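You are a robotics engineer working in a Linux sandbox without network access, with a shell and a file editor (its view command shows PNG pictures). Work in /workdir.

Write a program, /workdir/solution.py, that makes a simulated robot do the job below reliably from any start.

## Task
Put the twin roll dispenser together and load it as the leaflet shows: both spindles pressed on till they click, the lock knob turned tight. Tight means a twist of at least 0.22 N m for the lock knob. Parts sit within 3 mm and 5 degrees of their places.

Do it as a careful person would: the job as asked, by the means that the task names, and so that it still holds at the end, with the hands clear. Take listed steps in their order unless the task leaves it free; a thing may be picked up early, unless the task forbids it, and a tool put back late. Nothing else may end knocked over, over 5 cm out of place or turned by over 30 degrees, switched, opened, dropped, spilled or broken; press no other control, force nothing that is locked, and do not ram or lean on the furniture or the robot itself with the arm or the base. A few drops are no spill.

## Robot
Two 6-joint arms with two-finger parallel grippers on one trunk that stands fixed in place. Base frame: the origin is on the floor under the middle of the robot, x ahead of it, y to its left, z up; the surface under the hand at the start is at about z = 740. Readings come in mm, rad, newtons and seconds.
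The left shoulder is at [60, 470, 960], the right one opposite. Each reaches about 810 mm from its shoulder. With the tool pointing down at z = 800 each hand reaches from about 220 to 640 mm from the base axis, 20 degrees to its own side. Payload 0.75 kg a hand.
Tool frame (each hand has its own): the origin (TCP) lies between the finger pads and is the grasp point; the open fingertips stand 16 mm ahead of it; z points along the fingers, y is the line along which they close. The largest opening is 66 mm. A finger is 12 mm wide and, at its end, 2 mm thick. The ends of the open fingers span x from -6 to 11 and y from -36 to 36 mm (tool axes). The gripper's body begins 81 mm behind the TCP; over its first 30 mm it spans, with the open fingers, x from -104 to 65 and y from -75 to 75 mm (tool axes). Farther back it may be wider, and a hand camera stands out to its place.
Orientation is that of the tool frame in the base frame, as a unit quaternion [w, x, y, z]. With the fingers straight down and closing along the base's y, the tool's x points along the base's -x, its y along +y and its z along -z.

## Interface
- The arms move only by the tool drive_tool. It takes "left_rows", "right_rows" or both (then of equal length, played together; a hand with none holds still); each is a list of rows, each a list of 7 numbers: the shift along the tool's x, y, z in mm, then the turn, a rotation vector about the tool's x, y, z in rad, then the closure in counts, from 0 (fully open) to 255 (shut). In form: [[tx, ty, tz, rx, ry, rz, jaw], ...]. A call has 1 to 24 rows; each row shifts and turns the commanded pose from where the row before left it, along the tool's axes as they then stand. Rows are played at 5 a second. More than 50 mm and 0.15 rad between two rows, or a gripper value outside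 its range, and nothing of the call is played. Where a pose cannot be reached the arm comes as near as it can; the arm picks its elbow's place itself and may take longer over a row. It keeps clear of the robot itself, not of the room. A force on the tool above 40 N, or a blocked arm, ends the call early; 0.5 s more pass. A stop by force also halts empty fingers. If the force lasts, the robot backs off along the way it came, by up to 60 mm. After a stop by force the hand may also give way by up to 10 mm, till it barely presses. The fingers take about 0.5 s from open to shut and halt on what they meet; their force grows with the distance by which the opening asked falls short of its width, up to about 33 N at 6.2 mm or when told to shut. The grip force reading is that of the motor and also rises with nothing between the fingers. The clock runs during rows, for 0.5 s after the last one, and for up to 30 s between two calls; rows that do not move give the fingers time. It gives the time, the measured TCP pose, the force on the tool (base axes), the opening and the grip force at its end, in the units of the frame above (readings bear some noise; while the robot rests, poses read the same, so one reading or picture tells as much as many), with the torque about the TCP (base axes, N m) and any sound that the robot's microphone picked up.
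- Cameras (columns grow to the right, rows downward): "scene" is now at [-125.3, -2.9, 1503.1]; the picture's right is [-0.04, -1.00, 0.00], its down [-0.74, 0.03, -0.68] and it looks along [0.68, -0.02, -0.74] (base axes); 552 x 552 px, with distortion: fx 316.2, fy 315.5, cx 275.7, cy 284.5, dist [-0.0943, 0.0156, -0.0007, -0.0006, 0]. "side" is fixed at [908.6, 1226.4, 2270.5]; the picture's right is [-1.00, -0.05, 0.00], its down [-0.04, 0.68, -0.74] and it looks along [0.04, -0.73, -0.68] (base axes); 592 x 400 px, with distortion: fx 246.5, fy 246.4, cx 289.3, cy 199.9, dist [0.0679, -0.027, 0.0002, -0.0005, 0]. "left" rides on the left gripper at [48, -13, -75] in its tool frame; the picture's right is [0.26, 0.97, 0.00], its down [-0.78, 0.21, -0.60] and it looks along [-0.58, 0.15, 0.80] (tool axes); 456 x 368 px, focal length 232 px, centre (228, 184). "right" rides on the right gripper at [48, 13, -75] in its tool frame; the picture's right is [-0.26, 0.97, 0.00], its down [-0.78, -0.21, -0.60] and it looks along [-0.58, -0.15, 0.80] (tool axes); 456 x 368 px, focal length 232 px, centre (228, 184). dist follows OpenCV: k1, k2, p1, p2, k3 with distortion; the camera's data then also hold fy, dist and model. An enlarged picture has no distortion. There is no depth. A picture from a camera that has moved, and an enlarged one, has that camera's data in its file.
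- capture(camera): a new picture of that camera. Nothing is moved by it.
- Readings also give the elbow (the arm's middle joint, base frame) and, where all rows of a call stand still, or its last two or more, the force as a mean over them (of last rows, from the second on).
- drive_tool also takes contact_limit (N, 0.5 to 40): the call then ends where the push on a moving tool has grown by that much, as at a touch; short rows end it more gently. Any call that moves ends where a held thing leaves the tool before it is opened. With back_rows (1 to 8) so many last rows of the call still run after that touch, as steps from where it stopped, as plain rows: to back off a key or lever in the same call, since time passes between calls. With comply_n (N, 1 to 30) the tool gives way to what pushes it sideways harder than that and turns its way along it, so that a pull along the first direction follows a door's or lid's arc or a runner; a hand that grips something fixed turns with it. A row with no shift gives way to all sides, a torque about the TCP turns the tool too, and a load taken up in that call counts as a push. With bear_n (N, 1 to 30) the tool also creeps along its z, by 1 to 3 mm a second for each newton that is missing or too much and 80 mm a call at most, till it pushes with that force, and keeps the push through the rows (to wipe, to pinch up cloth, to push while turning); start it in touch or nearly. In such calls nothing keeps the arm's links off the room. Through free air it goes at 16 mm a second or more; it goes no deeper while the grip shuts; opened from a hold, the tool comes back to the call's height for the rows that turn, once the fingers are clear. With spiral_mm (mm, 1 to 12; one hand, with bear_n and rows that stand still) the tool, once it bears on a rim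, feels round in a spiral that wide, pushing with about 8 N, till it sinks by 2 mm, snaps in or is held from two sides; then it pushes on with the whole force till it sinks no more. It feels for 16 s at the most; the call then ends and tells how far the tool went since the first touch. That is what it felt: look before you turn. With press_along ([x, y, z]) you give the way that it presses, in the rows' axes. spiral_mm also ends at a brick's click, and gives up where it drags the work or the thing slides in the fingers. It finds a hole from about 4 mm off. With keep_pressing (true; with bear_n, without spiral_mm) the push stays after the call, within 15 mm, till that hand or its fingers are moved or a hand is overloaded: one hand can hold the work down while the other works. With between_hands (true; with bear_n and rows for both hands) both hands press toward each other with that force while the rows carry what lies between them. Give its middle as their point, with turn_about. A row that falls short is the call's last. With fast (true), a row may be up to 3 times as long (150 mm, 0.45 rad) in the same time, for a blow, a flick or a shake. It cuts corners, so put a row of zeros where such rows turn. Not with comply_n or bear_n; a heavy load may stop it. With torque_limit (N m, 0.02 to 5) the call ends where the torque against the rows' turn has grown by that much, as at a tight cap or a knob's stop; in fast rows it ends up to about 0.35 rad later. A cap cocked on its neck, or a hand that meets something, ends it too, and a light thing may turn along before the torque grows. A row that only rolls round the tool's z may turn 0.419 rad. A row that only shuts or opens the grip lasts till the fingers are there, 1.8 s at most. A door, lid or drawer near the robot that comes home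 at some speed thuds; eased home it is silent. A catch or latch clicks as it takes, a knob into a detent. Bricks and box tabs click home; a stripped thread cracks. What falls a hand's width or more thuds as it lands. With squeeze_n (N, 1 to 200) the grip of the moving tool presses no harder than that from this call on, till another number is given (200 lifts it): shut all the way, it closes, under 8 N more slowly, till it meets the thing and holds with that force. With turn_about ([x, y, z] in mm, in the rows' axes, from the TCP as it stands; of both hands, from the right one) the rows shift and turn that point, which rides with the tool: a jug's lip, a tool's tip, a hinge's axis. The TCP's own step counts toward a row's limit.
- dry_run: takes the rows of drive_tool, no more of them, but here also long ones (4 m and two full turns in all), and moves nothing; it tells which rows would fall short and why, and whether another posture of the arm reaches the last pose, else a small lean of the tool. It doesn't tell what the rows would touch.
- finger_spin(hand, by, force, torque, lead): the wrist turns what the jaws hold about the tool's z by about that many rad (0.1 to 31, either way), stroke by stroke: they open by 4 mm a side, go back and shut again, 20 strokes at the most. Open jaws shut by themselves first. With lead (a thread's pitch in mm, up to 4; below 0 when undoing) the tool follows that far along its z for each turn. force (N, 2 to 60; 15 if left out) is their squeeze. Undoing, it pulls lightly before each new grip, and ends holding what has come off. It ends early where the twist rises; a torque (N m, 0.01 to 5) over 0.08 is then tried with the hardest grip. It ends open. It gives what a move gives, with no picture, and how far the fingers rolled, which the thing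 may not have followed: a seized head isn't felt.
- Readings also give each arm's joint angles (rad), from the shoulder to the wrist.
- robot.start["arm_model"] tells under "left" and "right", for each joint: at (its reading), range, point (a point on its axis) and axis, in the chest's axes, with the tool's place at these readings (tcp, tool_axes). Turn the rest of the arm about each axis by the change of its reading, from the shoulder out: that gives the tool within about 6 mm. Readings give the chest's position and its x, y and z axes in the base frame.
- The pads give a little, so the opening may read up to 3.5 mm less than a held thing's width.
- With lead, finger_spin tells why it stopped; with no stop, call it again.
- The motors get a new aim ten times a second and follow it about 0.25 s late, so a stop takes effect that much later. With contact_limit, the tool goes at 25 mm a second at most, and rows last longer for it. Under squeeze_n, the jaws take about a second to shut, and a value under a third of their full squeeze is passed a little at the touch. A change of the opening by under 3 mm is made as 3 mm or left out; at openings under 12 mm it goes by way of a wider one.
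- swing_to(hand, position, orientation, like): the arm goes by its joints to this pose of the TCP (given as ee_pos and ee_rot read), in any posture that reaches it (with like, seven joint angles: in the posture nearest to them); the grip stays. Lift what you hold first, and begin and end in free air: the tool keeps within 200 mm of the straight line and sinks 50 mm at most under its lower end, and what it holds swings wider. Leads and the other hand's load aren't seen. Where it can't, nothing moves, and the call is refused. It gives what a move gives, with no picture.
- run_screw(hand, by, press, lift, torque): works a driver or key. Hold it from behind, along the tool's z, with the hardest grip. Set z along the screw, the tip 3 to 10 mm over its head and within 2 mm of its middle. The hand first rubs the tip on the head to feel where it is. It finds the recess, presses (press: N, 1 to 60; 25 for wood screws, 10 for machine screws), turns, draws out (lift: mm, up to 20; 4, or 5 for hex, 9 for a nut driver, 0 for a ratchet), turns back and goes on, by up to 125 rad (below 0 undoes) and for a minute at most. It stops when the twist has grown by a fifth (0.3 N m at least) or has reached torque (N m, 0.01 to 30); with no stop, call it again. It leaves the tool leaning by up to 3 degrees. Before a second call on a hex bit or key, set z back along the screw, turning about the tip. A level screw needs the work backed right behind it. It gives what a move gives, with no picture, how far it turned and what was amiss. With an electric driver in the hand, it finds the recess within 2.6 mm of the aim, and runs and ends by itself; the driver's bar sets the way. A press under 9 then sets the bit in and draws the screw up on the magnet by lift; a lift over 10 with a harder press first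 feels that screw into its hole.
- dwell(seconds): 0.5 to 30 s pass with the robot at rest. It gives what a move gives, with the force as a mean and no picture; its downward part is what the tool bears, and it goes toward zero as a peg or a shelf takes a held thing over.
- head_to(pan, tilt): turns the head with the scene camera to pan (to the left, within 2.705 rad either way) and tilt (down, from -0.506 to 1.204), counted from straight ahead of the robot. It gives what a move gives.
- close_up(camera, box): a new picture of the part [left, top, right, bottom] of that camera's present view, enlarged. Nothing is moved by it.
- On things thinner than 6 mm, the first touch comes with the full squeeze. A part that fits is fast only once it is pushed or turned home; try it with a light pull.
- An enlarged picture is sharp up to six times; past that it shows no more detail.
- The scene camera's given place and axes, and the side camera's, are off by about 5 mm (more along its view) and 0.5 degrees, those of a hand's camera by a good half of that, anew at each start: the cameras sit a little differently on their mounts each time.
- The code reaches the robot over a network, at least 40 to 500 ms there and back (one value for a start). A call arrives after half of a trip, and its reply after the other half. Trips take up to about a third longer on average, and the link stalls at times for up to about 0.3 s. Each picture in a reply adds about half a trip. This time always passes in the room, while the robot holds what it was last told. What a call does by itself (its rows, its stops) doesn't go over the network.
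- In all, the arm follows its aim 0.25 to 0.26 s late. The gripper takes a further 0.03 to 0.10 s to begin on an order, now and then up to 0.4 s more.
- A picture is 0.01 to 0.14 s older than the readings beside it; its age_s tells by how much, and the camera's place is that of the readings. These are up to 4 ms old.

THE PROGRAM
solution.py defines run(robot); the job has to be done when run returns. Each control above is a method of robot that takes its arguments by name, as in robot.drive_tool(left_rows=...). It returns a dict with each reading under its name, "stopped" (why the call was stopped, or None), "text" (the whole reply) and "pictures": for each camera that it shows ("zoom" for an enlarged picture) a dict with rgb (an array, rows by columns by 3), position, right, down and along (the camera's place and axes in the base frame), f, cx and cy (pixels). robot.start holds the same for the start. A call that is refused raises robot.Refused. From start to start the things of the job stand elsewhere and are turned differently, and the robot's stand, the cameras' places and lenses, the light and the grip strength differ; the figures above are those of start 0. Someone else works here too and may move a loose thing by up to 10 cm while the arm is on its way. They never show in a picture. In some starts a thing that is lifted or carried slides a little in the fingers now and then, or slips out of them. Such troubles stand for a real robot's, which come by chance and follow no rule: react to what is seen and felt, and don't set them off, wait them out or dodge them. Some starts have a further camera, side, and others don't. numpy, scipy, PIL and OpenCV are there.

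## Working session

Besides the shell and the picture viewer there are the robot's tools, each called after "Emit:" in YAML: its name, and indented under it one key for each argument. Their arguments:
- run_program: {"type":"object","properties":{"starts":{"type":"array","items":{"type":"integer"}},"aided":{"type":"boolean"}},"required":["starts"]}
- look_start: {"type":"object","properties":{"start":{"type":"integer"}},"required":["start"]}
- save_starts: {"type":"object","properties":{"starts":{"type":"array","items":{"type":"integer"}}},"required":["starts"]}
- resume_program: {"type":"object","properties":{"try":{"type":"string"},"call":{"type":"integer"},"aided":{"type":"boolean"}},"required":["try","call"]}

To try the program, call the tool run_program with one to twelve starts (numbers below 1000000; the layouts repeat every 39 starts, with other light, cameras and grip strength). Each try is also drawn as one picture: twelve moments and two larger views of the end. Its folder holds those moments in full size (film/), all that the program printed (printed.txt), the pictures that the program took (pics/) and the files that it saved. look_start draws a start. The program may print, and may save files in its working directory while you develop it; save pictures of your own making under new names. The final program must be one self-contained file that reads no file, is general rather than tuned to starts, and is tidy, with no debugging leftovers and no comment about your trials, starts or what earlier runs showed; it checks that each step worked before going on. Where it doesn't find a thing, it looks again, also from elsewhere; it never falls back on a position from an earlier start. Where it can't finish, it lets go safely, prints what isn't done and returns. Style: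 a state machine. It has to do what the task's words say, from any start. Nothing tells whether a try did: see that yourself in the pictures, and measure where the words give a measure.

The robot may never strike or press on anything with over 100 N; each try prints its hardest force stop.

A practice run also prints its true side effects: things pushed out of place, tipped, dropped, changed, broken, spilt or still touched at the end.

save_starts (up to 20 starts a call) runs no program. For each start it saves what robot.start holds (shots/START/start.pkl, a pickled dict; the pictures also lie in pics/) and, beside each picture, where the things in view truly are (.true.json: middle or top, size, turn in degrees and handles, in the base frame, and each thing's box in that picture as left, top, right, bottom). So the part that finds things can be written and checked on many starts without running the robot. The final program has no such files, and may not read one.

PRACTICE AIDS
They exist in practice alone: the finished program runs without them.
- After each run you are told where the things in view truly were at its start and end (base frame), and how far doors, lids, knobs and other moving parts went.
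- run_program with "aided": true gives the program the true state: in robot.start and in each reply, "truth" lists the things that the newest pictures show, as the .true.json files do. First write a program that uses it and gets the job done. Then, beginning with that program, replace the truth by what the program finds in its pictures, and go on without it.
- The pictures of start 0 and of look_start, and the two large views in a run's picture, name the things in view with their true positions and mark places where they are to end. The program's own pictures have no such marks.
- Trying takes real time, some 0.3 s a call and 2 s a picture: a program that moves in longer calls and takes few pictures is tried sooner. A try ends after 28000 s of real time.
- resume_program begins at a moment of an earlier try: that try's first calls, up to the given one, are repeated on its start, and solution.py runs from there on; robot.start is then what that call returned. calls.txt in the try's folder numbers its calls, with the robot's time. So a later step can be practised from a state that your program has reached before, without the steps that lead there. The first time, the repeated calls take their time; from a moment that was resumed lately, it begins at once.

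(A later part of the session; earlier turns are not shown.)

```bash
cd /workdir && cat src/60_plan.py
```

```text
# ----------------------------------------------------------------- planning

@dataclass
class Handling:
    """How a kind of part is held.

    One of the spots (in the part's frame) is brought to one of the contacts (in the
    tool frame) with the fingers leaning by one of the pitches (degrees). They come
    and go with the opening, and hold the width with the squeeze (N).
    """
    spots: list
    contacts: list
    pitches: range
    width: float
    opening: float
    squeeze: float = 200.0


HANDLING = {
    PLATE: Handling([(0, 0, 131)], [(4, 0, 7)], range(-20, 56, 15), 8, 36),
    SPINDLE: Handling([(0, 0, z) for z in (20, 70, 84)], [(4, 0, 4)], range(-45, 56, 10), 36, 62),
    RING: Handling([(0, 0, 8)], [(4, 0, 9.5)], range(-30, 41, 10), 56, 66),
    ROLL: Handling([(0, 0, 80), (0, 0, 90)], [(4, -36, 5), (4, 36, 5)], range(-30, 31, 15), 30, 46, 8),
    SHUTTER: Handling([(x, 0, 80) for x in (-28, 28)], [(4, 0, 8)], range(-40, 41, 10), 4, 12),
    COVER: Handling([(0, 0, 123)], [(4, 0, 10)], range(-30, 41, 10), 42, 60),
    KNOB: Handling([(0, 0, 15)], [(0, 0, 7)], range(-40, 41, 20), 33, 46),
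}
PICK_HOVER = 50.0
FARTHEST = 690.0
CLEARING = 2.0
PARKED = np.array([-0.78, -0.39, 1.9, 0.0, 1.63, 0.0])


@dataclass(eq=False)
class Seat:
    """A part's place in the plate's frame.

    A hand serves it up to reach from its shoulder. The part starts to go in
    at mouth above it, and may be let go from drop above it.
    """
    shape: Shape
    pose: np.ndarray
    reach: float
    mouth: float
    drop: float = 0.0
    part: Thing = None

    def goals(self):
        """The poses in the plate's frame in which a part fills this seat."""
        period = self.shape.period if self.shape in (SHUTTER, COVER) else 15 * DEG
        return self.pose @ turn(Z, np.arange(0, 2 * np.pi - 0.01, period))


def leaflet():
    """The seats in the order in which they are filled."""
    pegs = (-PEG_X, PEG_X)
    return [*(Seat(SPINDLE, shift(x, 0, FLOOR), 690, 16) for x in pegs),
            *(Seat(RING, shift(x, 0, FLOOR), 670, 104, 30) for x in pegs),
            *(Seat(ROLL, shift(x, 0, FLOOR + 10), 585, 94, 36) for x in pegs),
            Seat(SHUTTER, shift(*SLOT), 570, 13.6),
            Seat(COVER, shift(z=FLOOR), 640, POST_TOP - FLOOR),
            Seat(KNOB, shift(z=FLOOR + 131), 570, 8)]


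@dataclass(eq=False)
class Move:
    """A hand takes a thing by a grip (the tool's pose in the thing's frame) to a goal.

    With a seat the goal is in the plate's frame; without one it is a spot on the bench.
    The hand lets go from rise above the goal.
    """
    cost: float
    hand: Hand
    thing: Thing
    grip: np.ndarray
    goal: np.ndarray
    rise: float
    seat: Seat = None

    @property
    def hover(self):
        return self.seat.mouth + 7 if self.seat else 22.0


@functools.cache
def hand_points(width):
    return skin(gripper_bodies(width), 11)


def distance_from(side, poses):
    return length(poses[..., :2, 3] - shoulder(side)[:2])


def grips_for(thing):
    """Tool poses in a thing's frame by which it can be taken as it stands."""
    way, pose = HANDLING[thing.shape], thing.pose
    if lies(pose):
        skews = np.add.outer((0, 180), (-28, -14, 0, 14, 28)).reshape(-1, 1) * DEG
        facings = turn(Z, np.arctan2(pose[1, 2], pose[0, 2]) + skews) @ turn(X, np.array([-15, 0, 15]) * DEG)
    else:
        axes = make_pose(pose[:3, :3], 0) @ turn(X, np.pi * (lean(pose) > 90 * DEG))
        facings = axes @ turn(Z, np.arange(0, 360, {SHUTTER: 180, KNOB: 60}.get(thing.shape, 15)) * DEG)
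    attitudes = (facings.reshape(-1, 1, 4, 4) @ pointing(0, np.array(way.pitches) * DEG)).reshape(-1, 4, 4)
    tools = np.concatenate([shift(*spot) @ attitudes @ shift(*-np.array(contact))
                            for spot in carry(pose, np.array(way.spots)) for contact in way.contacts])
    tips = carry(tools, np.array([[x, side * (way.opening / 2 + 2), 16] for x in (-2, 10) for side in (-1, 1)]))
    back = np.maximum(thing.points[:, 2].min() + 1.5 - tips[..., 2].min(1), 0) / -tools[:, 2, 2]
    grips = (inverse(pose) @ tools @ shift(z=-back))[way.contacts[0][2] + back < 13.5]
    if thing.shape is ROLL:
        # Upright fingers go deep into the core; leaning ones would meet its rim there.
        grips = grips[(lean(grips) > 174 * DEG) == (grips[:, 2, 3] < 88)]
    if thing.shape is SPINDLE:
        points = carry(grips, hand_points(way.opening))
        beside = (points[..., 2] > -3) & (points[..., 2] < SPINDLE.high[2] + 3)
        grips = grips[~(beside & (length(points[..., :2]) < SPINDLE.high[0] + 2.5)).any(1)]
    return grips


def grip_costs(shape, grips, seated):
    """What speaks against some grips, for a part that goes to its seat or that is only put down."""
    if shape is SPINDLE:
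        skew, off_middle = abs(grips[:, 2, 1]), abs(grips[:, 2, 3] - 70)
        return np.where(seated & ((skew > 0.12) | (off_middle > 25)), np.inf, 6 * skew + off_middle / 30)
    if shape in (ROLL, KNOB):
        return np.where(lean(grips) > 174 * DEG, 0, np.inf if seated else 1)
    return 0.5 * grips[:, 0, 1] ** 2 * (shape is COVER)


def slanted(grips, inset=7.0, across=0.0, tilt=8.0):
    """Grips on the shutter once it is slanted about its lower corner under the fingers and set off from the slot's end."""
    end = np.sign(grips[..., 0, 3])
    corner = shift(end * SHUTTER.high[0])
    return corner @ shift(-end * inset, across) @ turn(Y, end * tilt * DEG) @ inverse(corner) @ grips


def platform_depth(hand, tools, points):
    """How deep the robot takes its gripper to be in its platform; it goes by its own readings."""
    return KEEP_OUT.depth(tool_pose(hand.side, hand.rig.calibration.joints(hand.side, tools)), points)


def levelled(poses, share):
    """Tool poses turned about the wrist, so that on its way from the first to the last the load tilts no more than it must."""
    upward = unit(np.outer(1 - share, poses[0, 2, :3]) + np.outer(share, poses[-1, 2, :3]))
    upward = np.einsum("nij,nj->ni", poses[:, :3, :3], upward)
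    righting = unit(np.cross(upward, (0, 0, 1))) * np.arccos(upward[:, 2:].clip(-1, 1))
    wrists = poses @ shift(z=-HAND)
    wrists[:, :3, :3] = Rotation.from_rotvec(righting).as_matrix() @ wrists[:, :3, :3]
    return wrists @ shift(z=HAND)


def arch_over(hand, poses, points, near, wide, load):
    """Raise a crossing until some points clear the near relief and, as far as the arm reaches, are well above the wide one.

    Gives the way up, across and down, the clearance that it lacks, and whether it is sound.
    """
    steps = np.arange(len(poses))
    slope = 10 * np.maximum(abs(steps - steps[:, None]) - 1, 0)
    ends = poses[[0, -1]]
    easy = min(575, 595 - 80 * load)
    stretches = length(hand.wrists(shift(z=near.depth(ends, points).clip(0) + 12) @ ends)).clip(easy, 601)
    stretches = np.interp(steps / steps[-1], (0, 0.4, 0.6, 1), (stretches[0], easy, easy, stretches[1]))

    def arch(need):
        lift = (need.clip(0, 300) - slope).max(1)
        return np.minimum(np.maximum.accumulate(lift), np.maximum.accumulate(lift[::-1])[::-1])

    def raised(heights, at=steps):
        """Joint angles and poses that the arm takes to raise some poses, and how far it strays from the vertical."""
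        aims = shift(z=heights) @ poses[at]
        q = hand.joints(aims, stretches[at])
        tools = hand.rig.calibration.tool(hand.side, q)
        return q, tools, length(tools[..., :3, 3] - aims[..., :3, 3]) + 300 * length(tools[..., :3, 2] - aims[..., :3, 2])

    ladder = np.arange(0, 240, 8.0)
    ceiling = np.r_[0, ladder][(raised(ladder[:, None])[2] < 60).cumprod(0).sum(0)]
    lift = least = wanted = np.zeros(len(poses))
    for again in range(3):
        _, tools, stray = raised(lift)
        if stray.max() > 1 or not again:
            touching = np.maximum(near.depth(tools, points) + 1.3 * near.margin,
                                  platform_depth(hand, tools, hand_points(hand.OPENING)) + 8)
            least, wanted = np.maximum([least, wanted], [arch(lift + touching), arch(lift + wide.depth(tools, points) + 32)])
            lift = np.maximum(least, np.minimum(wanted, (ceiling + slope).min(1)))
    up, down = (np.r_[np.linspace(0, height, int(height / 16) + 2), height] for height in lift[[0, -1]])
    q, path, stray = raised(np.r_[up, lift[::3], down[::-1]], np.r_[[0] * len(up), steps[::3], [-1] * len(down)])
    sound = (within_limits(q, 0.08).all() and abs(np.diff(q, axis=0)).max() < 0.45 and stray.max() < 80
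             and (near.depth(path[stray > 5], points) < 0).all())
    return path, np.maximum(wanted - lift, 0).mean() + stray.mean() / 8, sound


def route(hand, start, end, points, near, wide, load=0.0):
    """Tool poses from start to end that take some points over a relief, and whether that way is sound.

    The heavier the load, the less the arm stretches on the way.
    """
    first, last = hand.joints(np.array([start, end]))
    rows = int((abs(last - first) / (0.045, 0.08, 0.08, 0.1, 0.1, 0.1)).max()) + 4
    share = (1 - np.cos(np.linspace(0, np.pi, 3 * rows + 1))) / 2
    ways = []
    for level, tuck in itertools.product((True, False), (0, 0.3, 0.6)):
        bulge = np.outer(np.sin(np.pi * share), (0, -tuck, tuck, 0, 0, 0))
        poses = hand.rig.calibration.tool(hand.side, first + np.outer(share, last - first) + bulge)
        path, lack, sound = arch_over(hand, levelled(poses, share) if level else poses, points, near, wide, load)
        ways.append((not sound, not level if sound else level, lack + 5 * tuck, path))
        if sound and lack < 1.5 or tuck == 0.6 and not min(way[0] for way in ways):
            break
    flawed, *_, path = min(ways, key=lambda way: way[:3])
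    return path, not flawed


class Planner:
    """Finds moves for one thing among all the others."""

    def __init__(self, rig, bench, thing):
        self.rig, self.bench, self.thing = rig, bench, thing
        self.tight, self.near, self.wide = (bench.relief(margin, thing) for margin in (3, 9, 21))
        self.points = hand_points(HANDLING[thing.shape].opening)
        if thing.carrier:
            self.grips, self.picking = inverse(thing.local)[None], {thing.carrier: np.zeros(1)}
        else:
            grips = grips_for(thing)
            variety = min(thing.mishaps, 3) * np.random.default_rng(thing.mishaps).random(len(grips))
            tools = thing.pose @ grips
            picking = {hand: self.effort(hand, tools, variety + self.lifting(hand, tools), PICK_HOVER)[0]
                       for hand in rig.hands.values()}
            usable = np.isfinite(list(picking.values())).any(0)
            self.grips = grips[usable]
            self.picking = {hand: cost[usable] for hand, cost in picking.items() if np.isfinite(cost).any()}

    def lifting(self, hand, tools):
        """What it costs that the shoulder may stall in lifting the thing from some tool poses."""
        excess = burden(hand.side, self.rig.calibration.joints(hand.side, tools), self.bench.mass(self.thing)) - 10.5
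        return np.where(excess < 1.3, 14 * np.maximum(excess, 0) ** 2, np.inf)

    def strain(self, hand, tools, hover):
        """How awkward tool poses are; the heavier the thing, the more bent the elbow has to be."""
        q, above = (self.rig.calibration.joints(hand.side, shift(z=height) @ tools) for height in (0, hover))
        cost = strain(q) + strain(above) + 0.6 * (np.pi - lean(tools)) ** 2
        bend = q[..., 2] - 0.2 - 1.15 * self.bench.mass(self.thing)
        return np.where(bend > 0, cost + 40 * np.maximum(0.25 - bend, 0) ** 2, np.inf)

    def effort(self, hand, tools, cost, hover, drop=0.0):
        """Some costs plus what it takes to reach tool poses, and how far above each the hand has to stop."""
        cost = cost + np.zeros(tools.shape[:-2])
        cost[np.isfinite(cost)] += self.strain(hand, tools[np.isfinite(cost)], hover)
        tried = np.isfinite(cost) & (cost <= np.sort(cost, axis=None)[:1200][-1])
        rise, crowded = np.full(cost.shape, np.inf), np.zeros(cost.shape)
        rise[tried] = np.maximum(self.tight.depth(tools[tried], self.points) + 1, 0)
        clear = rise <= drop
        clear[clear] = platform_depth(hand, tools[clear], self.points) < 0
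        crowded[clear] = self.near.depth(tools[clear], self.points) > rise[clear]
        return np.where(clear, cost + rise / 25 + crowded, np.inf), rise

    def moves(self, goals, goal_costs, seat=None):
        """The best few moves of each hand to one of the goals."""
        frame = self.bench.one(PLATE).pose if seat else UPRIGHT
        hover, drop = (seat.mouth + 10, seat.drop) if seat else (PICK_HOVER, 8 * bool(self.thing.carrier))
        for hand, picking in self.picking.items() if len(goals) else ():
            cost = goal_costs[:, None] + picking + grip_costs(self.thing.shape, self.grips, bool(seat))
            if self.thing.shape is ROLL:
                # A roll swings round to leaning fingers, so its goal has to be in reach of upright ones too.
                cost[np.ix_(distance_from(hand.side, frame @ goals) > 560, lean(self.grips) < 174 * DEG)] = np.inf
            if self.thing.shape is SHUTTER and seat:
                cost += self.strain(hand, frame @ goals[:, None] @ slanted(self.grips), hover)
            cost, rise = self.effort(hand, frame @ goals[:, None] @ self.grips, cost, hover, drop)
            for i in np.argsort(cost.min(1))[:12]:
                for j in np.argsort(cost[i])[:2]:
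                    if np.isfinite(cost[i, j]):
                        yield Move(cost[i, j], hand, self.thing, self.grips[j], goals[i], rise[i, j], seat)

    def to_seats(self, seats):
        return [move for seat in seats for move in self.moves(seat.goals(), np.zeros(len(seat.goals())), seat)]

    def free_spots(self, yaws, room, gone=(), way=0):
        """Poses in which the thing would rest on bare wood with some room around it, once some parts are gone."""
        rest = self.thing.shape.rests[way]
        x, y = np.mgrid[240:640:15, -660:661:15].reshape(2, -1, 1)
        spots = (shift(x, y, TABLE) @ turn(Z, yaws)).reshape(-1, 4, 4)
        free = cv2.erode(np.uint8(self.bench.bare), disc(6 / CELL)) > 0
        free &= self.bench.relief(room, self.thing, *gone).heights <= TABLE
        rim = cv2.convexHull(np.float32(carry(rest, self.thing.shape.points)[:, :2]))[:, 0]
        rim = along_loop(np.pad(rim, ((0, 0), (0, 1))), 20)[0]
        for scale in (0, 0.33, 0.67, 1):
            centred = rim.mean(0) + scale * (rim - rim.mean(0))
            spots = spots[Relief.lookup(free, carry(spots, centred)).all(1)]
        return spots @ rest

    def crowding(self, spots, room, gone=()):
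        return self.bench.relief(room, self.thing, *gone).depth(spots, self.thing.shape.points[::3]) > 5

    def to_stopover(self, seats, station):
        """Moves that put the thing down where a hand can take it on to a seat of the plate at a station."""
        shape = self.thing.shape
        if shape is SHUTTER or not self.picking:
            return []
        grips = grips_for(Thing(shape, shift(z=TABLE) @ shape.rests[0]))
        goals = station @ np.concatenate([seat.goals() for seat in seats])
        fitting = {hand: self.effort(hand, goals[:, None] @ grips, grip_costs(shape, grips, True),
                                     seats[0].mouth + 10, seats[0].drop)[0].min(0) for hand in self.rig.hands.values()}
        fitting = {hand: cost for hand, cost in fitting.items() if np.isfinite(cost).any()}
        spots = self.free_spots(np.arange(0, 360, 30) * DEG, 15)
        for hands in (self.picking, fitting):
            spots = spots[sum((distance_from(hand.side, spots) < FARTHEST for hand in hands), np.zeros(len(spots))) > 0]
        spots = spots[~in_the_way(shape, spots, station, 12)]
        spots = np.random.default_rng(0).permutation(spots)[:400]
        onward = np.full(len(spots), np.inf)
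        for hand, cost in fitting.items():
            tools = spots[:, None] @ grips[np.isfinite(cost)]
            onward = np.minimum(onward, (cost[np.isfinite(cost)] + self.strain(hand, tools, PICK_HOVER)).min(1))
        onward += self.crowding(spots, 36) + in_the_way(shape, spots, station, 60)
        return list(self.moves(spots, onward + 3))

    def aside(self, parts, way=0):
        """Moves that put the thing down well away from some parts; a held shutter goes back into its block."""
        if self.thing.shape is SHUTTER:
            slots = self.bench.one(BLOCK).pose @ turn(Z, np.array([0, np.pi])) @ SHUTTER.rests[0]
            return list(self.moves(slots, np.zeros(2))) if self.thing.carrier else []
        spots = np.random.default_rng(0).permutation(self.free_spots(np.arange(0, 360, 30) * DEG, 21, way=way))[:400]
        nearest = np.min([length(spots[:, :3, 3] - thing.middle) for thing in (*parts, self.bench.one(PLATE))], 0)
        return list(self.moves(spots, np.maximum(400 - nearest, 0) / 50 + self.crowding(spots, 45)))

    def to_station(self, seats, limit, movable):
        """Moves that bring the plate to where its remoteness and the clearing of that spot cost less than a limit."""
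        plate = self.thing
        spots = self.free_spots(heading(plate.pose) + np.arange(-180, 180, 10) * DEG, 15, movable)
        costs = remoteness(self.bench, seats, spots)
        spots, costs = spots[costs < limit], costs[costs < limit]
        costs += sum(CLEARING * in_the_way(part.shape, part.pose, spots) for part in movable)
        spots, costs = spots[costs < limit], costs[costs < limit]
        costs += abs(wrap(heading(spots) - heading(plate.pose))) + length(spots[:, :3, 3] - plate.pose[:3, 3]) / 400
        costs += 1.5 * self.crowding(spots, 30, movable) + 1.0 * self.crowding(spots, 60, movable)
        best = np.argsort(costs)
        best = np.r_[best[:150], best[150::len(best) // 300 + 1]]
        return list(self.moves(spots[best], costs[best]))

    def carrying(self, move, start):
        """The route by which a move carries its thing from a tool pose to above its goal."""
        frame = self.bench.one(PLATE).pose if move.seat else UPRIGHT
        points = carry(inverse(self.thing.pose @ move.grip), skin(self.bench.with_riders(self.thing), 16))
        return route(move.hand, start, shift(z=move.hover) @ frame @ move.goal @ move.grip,
                     np.vstack([self.points, points]), self.near, self.wide, self.bench.mass(self.thing))

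    def works(self, move):
        """Whether the hand gets to the thing, and with it to the goal."""
        pick = self.thing.pose @ move.grip
        parked = self.rig.calibration.tool(move.hand.side, PARKED)
        return self.carrying(move, pick)[1] and (self.thing.carrier or route(
            move.hand, parked, shift(z=PICK_HOVER) @ pick, self.points, self.near, self.wide)[1])


def in_the_way(shape, poses, stations, room=0.0):
    """Whether a part would be under the plate at a station, or too near it to be picked up later."""
    corners = shape.points[::len(shape.points) // 24 + 1]
    points = carry(inverse(stations) @ poses, np.vstack([corners * (1, 1, share) for share in (0.25, 0.5, 0.75, 1)]))
    gap = (abs(points[..., :2]) - PLATE.high[:2]).max(-1).min(-1)
    return gap < room + (70 if shape is KNOB else 18)


def remoteness(bench, seats, plate_poses):
    """How hard it would be to fill some seats with the plate at these poses.

    The plate can be moved again before the closing, so until then the closing counts no more
    than such a move; with both rolls on, that move is about as much as an arm can lift.
    """
    loading = closing = 0
    for seat in seats:
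        costs = []
        distances = np.array([[distance_from(side, part.pose) for part in bench.loose(seat.shape)] or [0] for side in SIDES])
        for side, far in zip(SIDES, (distances > np.maximum(FARTHEST, distances.min(0))).mean(1)):
            beyond = distance_from(side, plate_poses @ seat.pose) - seat.reach
            costs.append((np.maximum(beyond + 60, 0) / 45) ** 2 + 20 * (beyond > 0)
                         + far * {SHUTTER: 100, ROLL: 40, KNOB: 20, COVER: 10}.get(seat.shape, 4))
        if seat.shape in (SHUTTER, COVER, KNOB):
            closing = closing + np.minimum(*costs)
        else:
            loading = loading + np.minimum(*costs)
    rolls = sum(seat.shape is ROLL for seat in seats)
    return loading + np.minimum(closing, (np.inf, 25, 12)[rolls] + closing / 40)


@contextlib.contextmanager
def supposing(thing, local, carrier=None):
    """Plan as if a thing stood somewhere else."""
    before, thing.carrier, thing.local = (thing.carrier, thing.local), carrier, local
    yield
    thing.carrier, thing.local = before


def first_that_works(options, sequel=None, tries=8):
    """The cheapest of some (move, planner) pairs that works and after which the sequel finds a way on."""
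    for move, planner in sorted(options, key=lambda option: option[0].cost):
        if not planner.works(move):
            continue
        if move.seat or not sequel:
            return move
        with supposing(move.thing, move.goal):
            goes_on = sequel(move.thing)
        tries -= 1
        if goes_on or not tries:
            return move if goes_on else None
    return None


class Strategy:
    """Chooses the next move toward filling the empty seats in their order.

    The plate is brought to a station that both hands reach well; small parts that lie there
    are put aside first. Then each part goes to its seat, by a stopover if it needs another grip.
    """

    def __init__(self, rig, bench, empty):
        self.rig, self.bench, self.empty = rig, bench, empty
        self.plate, self.shape = bench.one(PLATE), empty[0].shape

    def seats(self, shape):
        return [seat for seat in self.empty if seat.shape is shape]

    def next_move(self):
        held = next((thing for thing in self.bench.things if isinstance(thing.carrier, Hand)), None)
        if held:
            return self.going_on(held)
        for stray in filter(self.bench.astray, self.bench.things):
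            if move := self.going_on(stray):
                return move
        parts = self.bench.loose(self.shape)
        if self.shape is KNOB:
            return self.fitting(parts) or self.making_room(parts)
        movable = [part for shape in (SPINDLE, RING, ROLL, KNOB) for part in self.bench.loose(shape)]
        hurdle = np.interp(self.bench.mass(self.plate), (0.27, 0.6, 0.7), (3, 8, 18))
        move = self.shifting_plate(remoteness(self.bench, self.empty, self.plate.pose) - hurdle, movable)
        if self.shape is COVER and not move and not self.knob_follows():
            move = (self.clearing(self.bench.one(KNOB), self.plate.pose, lambda _: self.knob_follows())
                    or self.shifting_plate(np.inf, movable, lambda _: self.fitting(parts) and self.knob_follows()))
        return (move or self.fitting(parts) or self.making_room(parts)
                or self.shifting_plate(np.inf, movable, lambda _: self.fitting(parts)))

    def going_on(self, part):
        """The best move for a part in the hand or astray; after repeated mishaps it is put down for a new grip."""
        if part is self.plate:
            return self.shifting_plate(np.inf, []) or self.putting_aside(part)
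        move = part.shape is self.shape and self.fitting([part])
        if part.shape is SHUTTER or move and not (part.carrier and part.mishaps > 1):
            return move
        return self.clearing(part, self.plate.pose) or self.putting_aside(part) or move

    def putting_aside(self, part):
        """A move that puts a part down anywhere, in any way that it can rest."""
        planner = Planner(self.rig, self.bench, part)
        moves = (first_that_works([(move, planner) for move in planner.aside([], way)]) for way in range(len(part.shape.rests)))
        return next(filter(None, moves), None)

    def knob_follows(self):
        """Whether the knob can still be fitted once the cover is on and the plate cannot be moved any more."""
        with supposing(self.bench.one(COVER), self.empty[0].pose, self.plate):
            return not self.bench.one(KNOB) or Strategy(self.rig, self.bench, self.empty[1:]).next_move()

    def fitting(self, parts, stopovers=True):
        """The best move for one of some parts toward its seat."""
        seats, planners = self.seats(self.shape), [Planner(self.rig, self.bench, part) for part in parts]
        options = [(move, planner) for planner in planners for move in planner.to_seats(seats)]
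        move = first_that_works(options)
        if stopovers and (not move or move.cost > 4.5):
            options += [(move, planner) for planner in planners for move in planner.to_stopover(seats, self.plate.pose)]
            move = first_that_works(options, lambda part: self.fitting([part], False))
        return move

    def clearing(self, part, station, sequel=None):
        """A move that takes a part out of the way of the plate at a station."""
        planner = Planner(self.rig, self.bench, part)
        moves = planner.to_stopover(self.seats(part.shape), station)
        return first_that_works([(move, planner) for move in moves], sequel, 3)

    def making_room(self, parts):
        """A move of a neighbour after which one of some parts can be fitted."""
        others = [thing for thing in self.bench.things
                  if thing.shape is not self.shape and self.seats(thing.shape) and not thing.carrier]
        for thing in sorted(others, key=lambda thing: min(length(thing.middle - part.middle) for part in parts))[:3]:
            planner = Planner(self.rig, self.bench, thing)
            options = [(move, planner) for move in planner.aside(parts)]
            if move := first_that_works(options, lambda _: self.fitting(parts), 2):
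                return move
        return None

    def shifting_plate(self, limit, movable, sequel=None):
        """A move of the plate to a station that costs less than a limit, or of a part that lies there."""
        planner = Planner(self.rig, self.bench, self.plate)
        moves = planner.to_station(self.empty, limit, movable) if limit > 0 else []
        for move in sorted(moves, key=lambda move: move.cost)[:24:2]:
            blockers = [part for part in movable if in_the_way(part.shape, part.pose, move.goal)]
            if not first_that_works([(move, planner)], None if blockers else sequel):
                continue
            if not blockers:
                return move
            if all(clearings := [self.clearing(part, move.goal) for part in blockers]):
                return min(clearings, key=lambda clearing: clearing.cost)
        return None
```

```bash
cd /workdir && cat src/30_hand.py src/40_shapes.py
```

```text
# -------------------------------------------------------------------- hands

class Trouble(Exception):
    """A move did not go as planned; the job takes stock before it goes on."""


def joint_loads(side, q, load):
    """Torques (N m) that the arm's weight and a load (kg) put on the joints."""
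    links = link_poses(side, q)
    masses = ((1, 0.8, (42, 0, 210)), (2, 0.6, (0, 0, 150)), (4, 0.9, (0, 0, 90)), (5, load, (0, 0, HAND)))
    torques = np.zeros(np.shape(q))
    for joint, axis in ((1, Y), (2, Y), (3, Z), (4, Y)):
        link = links[joint]
        direction = link[..., :3, axis] * (SIDES[side] if axis == Z else 1)
        for carrier, mass, centre in masses:
            if carrier >= joint:
                arm = carry(links[carrier], np.array([centre]))[..., 0, :] - link[..., :3, 3]
                torques[..., joint] -= 0.00981 * mass * np.cross(direction, arm)[..., 2]
    return torques


def burden(side, q, load):
    """How hard a shoulder works to raise the arm with a load; at about 11 it may stall."""
    return joint_loads(side, q, load / 1.6)[..., 1]


def between(start, end, steps):
    """Poses along the straight way from one pose to another, without the first."""
    spin = as_step(inverse(start) @ end)[3:]
    return np.array([make_pose(start[:3, :3] @ cv2.Rodrigues(spin * t)[0],
                               start[:3, 3] + t * (end[:3, 3] - start[:3, 3]))
                     for t in np.arange(1, steps + 1) / steps])


class Hand:
    """One arm with its gripper, steered to true poses in spite of its soft joints.

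    A joint rests short of its command by a sag that grows with its torque and by
    a band of friction on the side that it came from. The commands lead by both,
    and what is left over is learnt from move to move.
    """

    SAG = np.array([0, 2.8, 2.6, 3.0, 3.0, 0]) / 1000
    BAND = np.array([1.0, 3.0, 2.0, 1.2, 1.5, 1.5]) / 1000
    BAND_PER_TORQUE = np.array([0, 1.25, 1.2, 0, 0, 0]) / 1000
    OPENING = 66.0
    ROLL_RANGE = 2.7

    def __init__(self, rig, side):
        self.rig, self.side = rig, side
        self.read(rig.robot.start)
        self.command = self.read_pose
        self.ways, self.extra_sag, self.extra_band = np.zeros((3, 6))
        self.jaw, self.load = 0, 0.0

    def read(self, reply):
        w, x, y, z = reply[self.side + "_ee_rot"]
        self.read_pose = make_pose(Rotation.from_quat([x, y, z, w]).as_matrix(), reply[self.side + "_ee_pos"])
        self.q = joints_for(self.side, self.read_pose)
        if np.isnan(self.q).any():
            self.q = np.delete(reply[self.side + "_joint angles"], 2)
        self.width = reply[self.side + "_grip_width"]
        self.forces = np.array(reply.get(self.side + "_mean force", reply[self.side + "_ft_force"]))
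        self.twist = reply[self.side + "_wrist_torque"][2]

    @property
    def pose(self):
        return self.rig.calibration.tool(self.side, self.q)

    @property
    def rolled(self):
        """How far the wrist is turned about the tool's z axis."""
        return SIDES[self.side] * self.q[5]

    def bodies(self, camera):
        """What of this arm may hide things from a camera."""
        bodies = [(self.pose @ pose, solid) for pose, solid in gripper_bodies(self.width)]
        if camera == self.side:
            return bodies[:2]
        return bodies + [(link, ARM_LINK) for link in link_poses(self.side, self.q)[1:3]]

    def wrists(self, poses):
        """Where the wrist is for some tool poses, from the shoulder."""
        return (inverse(self.rig.calibration.mount[self.side]) @ poses @ shift(z=-HAND))[..., :3, 3] - shoulder(self.side)

    def joints(self, poses, stretch=602.0):
        """Joint readings for true poses, as near as the arm comes.

        It draws in to keep the wrist within a stretch of the shoulder; at the wrist's limit the tool leans.
        """
        wrist = self.wrists(poses)
        spare = np.sqrt(np.maximum(stretch ** 2 - wrist[..., 2] ** 2, 0)) - length(wrist[..., :2])
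        inward = np.minimum(spare, 0)[..., None] * unit(wrist[..., :2])
        q = self.rig.calibration.joints(self.side, shift(inward[..., 0], inward[..., 1]) @ poses)
        q[..., 4] = np.minimum(q[..., 4], JOINT_HIGH[4] + 0.07)
        return q

    def commands(self, path, push=0.0):
        """Commanded poses that take the joints along a path, with some downward push (N) to spare."""
        ways = []
        for step in np.diff(np.vstack([self.q, path]), axis=0):
            self.ways = np.where(abs(step) > 1e-3, np.sign(step), self.ways)
            ways.append(self.ways)
        torques = joint_loads(self.side, path, self.load - push / 9.81)
        band = self.BAND + self.BAND_PER_TORQUE * abs(torques) + self.extra_band
        return tool_pose(self.side, path - self.SAG * torques + self.extra_sag + np.array(ways) * band)

    def learn(self, target):
        miss = np.clip(target - self.q, -0.012, 0.012)
        self.extra_sag = np.clip(self.extra_sag + 0.6 * miss, -0.03, 0.03)
        self.extra_band = np.clip(self.extra_band + 0.08 * miss * self.ways, -self.BAND, 2 * self.BAND)

    def drive(self, rows, **options):
        """Play rows of six numbers at the present jaw; gives the last reply."""
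        rows = [[*map(float, row), self.jaw] for row in rows]
        for first in range(0, len(rows), 24):
            reply = self.rig.act("drive_tool", **{self.side + "_rows": rows[first:first + 24]}, **options)
            if reply["stopped"]:
                self.command = self.read_pose
                break
        return reply

    def follow(self, poses, push=None, restarts=3):
        """Take the tool through true poses: with a push where it may touch, else through free air.

        With a straight elbow the joints' friction reads as a large force, and the shoulder may stall.
        So there it goes slowly, and where it is stopped with no force left at rest, it starts again.
        """
        path, rows = self.joints(poses), []
        if length(path[-1] - self.q) > 0.5:
            self.extra_sag /= 2
        for command, elbow in zip(self.commands(path, push or 0.0), path[:, 2]):
            step = as_step(inverse(self.command) @ command)
            pace = np.interp(elbow, (0.7, 1.4), (0.15, 1)) if push is None else 1
            parts = int(max(length(step[:3]) / 48, length(step[3:]) / 0.145) / pace) + 1
            for pose in between(self.command, command, parts):
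                rows.append(as_step(inverse(self.command) @ pose))
                self.command = pose
        reply = self.drive(rows + [np.zeros(6)] * 2)
        if push is None:
            stalled = re.search("passed its limit|was blocked", str(reply["stopped"])) and length(self.forces) < 18
            if stalled and restarts and (self.q[2] < 0.9 or burden(self.side, self.q, self.load) > 10):
                reached = length(path - self.q).argmin()
                return self.follow(poses[min(reached + 1, len(poses) - 1):], None, restarts - 1)
            if reply["stopped"]:
                raise Trouble(f"the {self.side} hand was stopped: {reply['stopped']}")
            if length(self.pose[:3, 3] - poses[-1, :3, 3]) > 30:
                self.command = self.read_pose
                raise Trouble(f"the {self.side} hand did not get to its aim")
            self.learn(path[-1])
        return reply

    def go(self, pose, pace=20.0, push=None):
        """Move straight to a true pose, by pace mm a row at most."""
        step = as_step(inverse(self.pose) @ pose)
        steps = int(max(length(step[:3]) / pace, length(step[3:]) / 0.1)) + 2
        return self.follow(between(self.pose, pose, steps), push)

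    def settle(self, pose, tolerance=0.6, point=(0, 0, 0)):
        """Go to a pose and correct until a point of the tool is within the tolerance, or it bears on something."""
        point = np.array([point], float)
        for _ in range(5):
            miss = (carry(pose, point) - carry(self.pose, point))[0]
            if length(as_step(inverse(self.pose) @ pose)[3:]) > 0.008:
                self.go(pose)
            elif length(miss * [1, 1, 0.4]) > tolerance and (self.forces[2] < 8 or miss[2] > 0):
                self.go(shift(*miss) @ self.pose)
            else:
                break

    def bear_down(self, force):
        """Push down on what is held until the force shows."""
        rest = shift(z=-2) @ self.pose
        for push in range(force, force + 30, 6):
            if self.forces[2] < force:
                self.go(rest, push=push)

    def roll(self, angle, pace, **options):
        """Turn the wrist alone, by pace rad a row at most."""
        rows = int(abs(angle) / pace) + 1
        self.command = self.command @ turn(Z, angle)
        return self.drive([[0, 0, 0, 0, 0, angle / rows]] * rows + [np.zeros(6)] * 2, **options)

    def swing(self, q):
        """Go by the joints to a posture."""
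        self.command = self.commands(np.array([q]))[0]
        x, y, z, w = Rotation.from_matrix(self.command[:3, :3]).as_quat()
        reply = self.rig.act("swing_to", hand=self.side, position=self.command[:3, 3].tolist(),
                             orientation=[w, x, y, z], like=np.insert(q, 2, 0).tolist())
        if reply["stopped"]:
            self.command = self.read_pose
            raise Trouble(f"the {self.side} arm was stopped: {reply['stopped']}")

    def counts(self, width):
        return int(round(255 * (1 - width / self.OPENING)))

    def open(self, width, **options):
        self.jaw = self.counts(width)
        return self.drive([np.zeros(6)] * 2, **options)


class Rig:
    """The robot with its calibration: both hands and the cameras."""

    def __init__(self, robot):
        self.robot, self.calibration, self.clicked = robot, Calibration(), False
        self.hands = {side: Hand(self, side) for side in SIDES}
        self.lenses = {camera: dict(robot.start["pictures"][camera]) for camera in ("scene", *SIDES)}
        self.gains = {camera: white_balance(View(camera, picture, picture_pose(picture)))
                      for camera, picture in self.lenses.items()}
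        self.mounts = {side: inverse(hand.read_pose) @ picture_pose(self.lenses[side])
                       for side, hand in self.hands.items()}

    def call(self, control, **arguments):
        try:
            reply = getattr(self.robot, control)(**arguments)
        except self.robot.Refused as refusal:
            raise Trouble(f"{control} was refused: {refusal}") from None
        self.clicked |= bool(re.search(r"heard: .*snap", reply["text"]))
        return reply

    def act(self, control, **arguments):
        reply = self.call(control, **arguments)
        for hand in self.hands.values():
            hand.read(reply)
        return reply

    def camera_pose(self, camera, picture=None):
        """True pose of a camera, now or when it took a picture."""
        if camera == "scene":
            return self.calibration.camera_pose(camera, picture_pose(picture or self.lenses[camera]))
        hand = self.hands[camera]
        given = picture_pose(picture) if picture else hand.read_pose @ self.mounts[camera]
        return self.calibration.camera_pose(camera, given, hand.q)

    def picture(self, camera, points=None):
        """A hand camera's whole picture, or any camera's enlarged one around some points."""
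        if points is None:
            return self.balanced(camera, self.call("capture", camera=camera)["pictures"][camera])
        lens = self.lenses[camera]
        size = np.array(lens["rgb"].shape[1::-1])
        local = carry(inverse(self.camera_pose(camera)), np.asarray(points, float))
        local[:, 2] = np.maximum(local[:, 2], 0.58 * length(local[:, :2]))
        matrix = np.array([[lens["f"], 0, lens["cx"]], [0, lens.get("fy", lens["f"]), lens["cy"]], [0, 0, 1]])
        pixels = cv2.projectPoints(local, np.zeros(3), np.zeros(3), matrix,
                                   np.array(lens.get("dist", np.zeros(5))))[0][:, 0]
        low, high = np.clip(pixels.min(0), 0, size), np.clip(pixels.max(0), 0, size)
        if (high - low).min() < 1:
            return None
        extent = size * np.clip(((high - low) / size).max(), 0.17, 1)
        corner = np.clip((low + high - extent) / 2, 0, size - extent)
        box = np.round(np.r_[corner, corner + extent]).astype(int).tolist()
        return self.balanced(camera, self.call("close_up", camera=camera, box=box)["pictures"]["zoom"])

    def balanced(self, camera, picture):
        return {**picture, "rgb": np.uint8(np.rint(picture["rgb"][..., :3] * self.gains[camera]))}

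    def view(self, camera, points=None):
        picture = self.picture(camera, points)
        return picture and View(camera, picture, self.camera_pose(camera, picture))


# ------------------------------------------------------------------- shapes

class Solid:
    """A convex body, given by its corners."""

    def __init__(self, points):
        hull = ConvexHull(points)
        self.points = hull.points[hull.vertices]
        self.faces = np.unique(hull.equations.round(3), axis=0)
        self.middle = self.points.mean(0)
        self.radius = length(self.points - self.middle).max()

    def entry(self, eye, rays):
        """How far each unit ray from the eye goes before it enters; inf if it misses or starts inside."""
        entry = np.full(len(rays), np.inf)
        near = length(np.cross(rays, self.middle - eye)) < self.radius
        if near.any() and (self.faces @ np.r_[eye, 1]).max() > 0:
            rate = rays[near] @ self.faces[:, :3].T + 1e-9
            crossing = -(self.faces @ np.r_[eye, 1]) / rate
            enter = np.where(rate < 0, crossing, 0).max(1)
            entry[near] = np.where(enter < np.where(rate > 0, crossing, np.inf).min(1), enter, np.inf)
        return entry


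def circle(radius, z, x=0.0, y=0.0, sides=36):
    angle = np.arange(sides) * 2 * np.pi / sides
    return np.c_[x + radius * np.cos(angle), y + radius * np.sin(angle), np.full(sides, z)]


def box(xs, ys, zs):
    return Solid(list(itertools.product(xs, ys, zs)))


def lathe(*profile, x=0.0, sides=36):
    """A round body through the (radius, z) points of a profile."""
    return Solid(np.vstack([circle(radius, z, x, sides=sides) for radius, z in profile]))


def rounded(half_x, half_y, *profile, xs=(-1, 1), ys=(-1, 1)):
    """A body over some corners of a rectangle, rounded off by the (radius, z) points of a profile."""
    return Solid(np.vstack([circle(radius, z, i * half_x, j * half_y, 16)
                            for i in xs for j in ys for radius, z in profile]))


def rectangle(xs, ys, z):
    return np.array([[xs[i], ys[j], z] for i, j in ((0, 0), (1, 0), (1, 1), (0, 1))], float)


def along_loop(loop, spacing):
    """Points spaced along a closed polygon, and its direction at each."""
    sides = np.roll(loop, -1, 0) - loop
    ends = np.cumsum(length(sides))
    count = int(ends[-1] / spacing) + 4
    places = (np.arange(count) + 0.5) * ends[-1] / count
    side = np.searchsorted(ends, places)
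    direction = unit(sides)[side]
    return loop[side] + sides[side] - direction * (ends[side] - places)[:, None], direction


UPRIGHT = np.eye(4)


@dataclass(eq=False)
class Shape:
    """A kind of thing, with its origin in the middle of its underside.

    holes are the mouths of dark openings, counterclockwise as seen from outside;
    period is the turn about z after which it looks the same (0 if it is round);
    rests are the ways in which it can stand or lie on the bench.
    """
    name: str
    solids: list
    holes: list = field(default_factory=list)
    period: float = 0.0
    mass: float = 0.03
    rests: tuple = (UPRIGHT,)

    def __post_init__(self):
        self.points = np.vstack([solid.points for solid in self.solids])
        self.low, self.high = self.points.min(0), self.points.max(0)
        self.middle = (self.low + self.high) / 2


PEG_X, FLOOR, POST_TOP = 64.0, 4.0, 143.0
SLOT = np.array([46.0, -61.5, FLOOR])
LYING = shift(-52, 0, 18) @ turn(Y, np.pi / 2)
PLATE_RIM = ((5.2, 0), (7, 3), (7, 13.7))
COVER_WALL = ((7, 0), (7, 113), (5, 115))

PLATE = Shape(
    "back plate",
    [box((-118, 118), (-66, 66), (1, FLOOR)), box((7, 85), (-67, -56), (FLOOR, 17.6)),
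     *(rounded(121, 69, *PLATE_RIM, **{axis: (side,)}) for axis in ("xs", "ys") for side in (-1, 1)),
     lathe((6, FLOOR), (6, 114), sides=16), lathe((3.8, 114), (3.8, POST_TOP), sides=16),
     *(lathe((6, FLOOR), (6, 20), x=x, sides=16) for x in (-PEG_X, PEG_X))],
    [rectangle((10, 82), (-63.8, -59.0), 17.6)], period=2 * np.pi, mass=0.27)
SPINDLE = Shape(
    "spindle", [lathe((18.1, 0), (18.1, 95.5), (13, 104))], [circle(7.3, 0)[::-1]], mass=0.08,
    rests=(LYING, UPRIGHT, shift(z=104) @ turn(Y, np.pi)))
RING = Shape("brake ring", [lathe((28, 0), (28, 9.3), (27, 10))], [circle(18.8, 9.3)], mass=0.02)
ROLL = Shape("roll", [lathe((23, 0), (52, 4), (52, 94.5), (23, 98), sides=48)], [circle(22.6, 98)], mass=0.12)
SHUTTER = Shape("shutter", [box((-35.5, 35.5), (-2, 2), (0, 90))], period=np.pi, rests=(shift(z=8),))
BLOCK = Shape("slotted block", [box((-45, 45), (-25, 25), (0, 28))], period=np.pi)
COVER = Shape(
    "cover",
    [rounded(117, 65, (7, 97), *COVER_WALL[1:]), rounded(117, 65, *COVER_WALL, ys=(1,)),
     *(rounded(117, 65, *COVER_WALL, xs=(side,)) for side in (-1, 1)),
     *(box((side * 82, side * 117), (-72, -69), (0, 97)) for side in (-1, 1)), lathe((21, 115), (21, 131))],
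    [circle(4.5, 131)], period=2 * np.pi, mass=0.25)
KNOB = Shape(
    "lock knob",
    [Solid([[17.9 * np.cos(a), 17.9 * np.sin(a), z] for z in (8, 21.4)
            for a in np.add.outer(np.arange(6) * 60, (-7, 7)).ravel() * DEG]), lathe((11, 0), (11, 8))],
    period=np.pi / 3, mass=0.02)

# A finger as it stands when shut, by its x range and thickness at some z; then the gripper's body.
FINGER = Solid([[x, y, z] for z, xs, thickness in ((16, (-2, 10), 2), (-29, (-10, 23), 21), (-81, (-22, 34), 21))
                for x in xs for y in (0, thickness)])
GRIPPER = (box((-25, 35), (-75, 75), (-110, -81)), box((-35, 35), (-32, 32), (-235, -105)),
           box((-112, -62), (-24, 24), (-150, -95)), box((-62, -35), (-24, 24), (-150, -115)),
           box((42, 68), (-26, 26), (-96, -68)))
ARM_LINK = box((-35, 35), (-35, 35), (-30, 330))
DECK = box((60, 183), (-520, 520), (830, 840))


def gripper_bodies(width):
    """Poses in the tool frame and solids of a gripper that is open by this width."""
    fingers = [(np.diag([1, side, 1, 1]) @ shift(y=width / 2), FINGER) for side in (-1, 1)]
    return fingers + [(UPRIGHT, solid) for solid in GRIPPER]


def skin(bodies, spacing):
    """Points spread over the outsides of some bodies."""
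    points = []
    for pose, solid in bodies:
        low, high = solid.points.min(0), solid.points.max(0)
        counts = np.ceil((high - low) / spacing).astype(int) + 1
        grid = np.stack(np.meshgrid(*map(np.linspace, low, high, counts)), -1).reshape(-1, 3)
        depth = (grid @ solid.faces[:, :3].T + solid.faces[:, 3]).max(1)
        points.append(carry(pose, np.vstack([solid.points, grid[(depth < 0.5) & (depth > -0.7 * spacing)]])))
    return np.vstack(points)


class Thing:
    """A shape at a pose. With a carrier (a hand or the plate) it rides along with that.

    companions are bodies, in the thing's own frame, that always go with it and hide parts of it.
    """

    def __init__(self, shape, pose, companions=()):
        self.shape, self.local, self.carrier, self.companions = shape, pose, None, list(companions)
        self.mishaps, self.oriented = 0, shape is not COVER

    @property
    def pose(self):
        return self.local if self.carrier is None else self.carrier.pose @ self.local

    @pose.setter
    def pose(self, pose):
        self.local = pose if self.carrier is None else inverse(self.carrier.pose) @ pose

    def put_on(self, carrier):
        pose, self.carrier = self.pose, carrier
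        self.pose = pose

    @property
    def middle(self):
        return carry(self.pose, self.shape.middle[None])[0]

    @property
    def points(self):
        return carry(self.pose, self.shape.points)

    @property
    def bodies(self):
        pose = self.pose
        return [(pose, solid) for solid in self.shape.solids]


def bodies_of(things):
    return [body for thing in things for body in thing.bodies]
```

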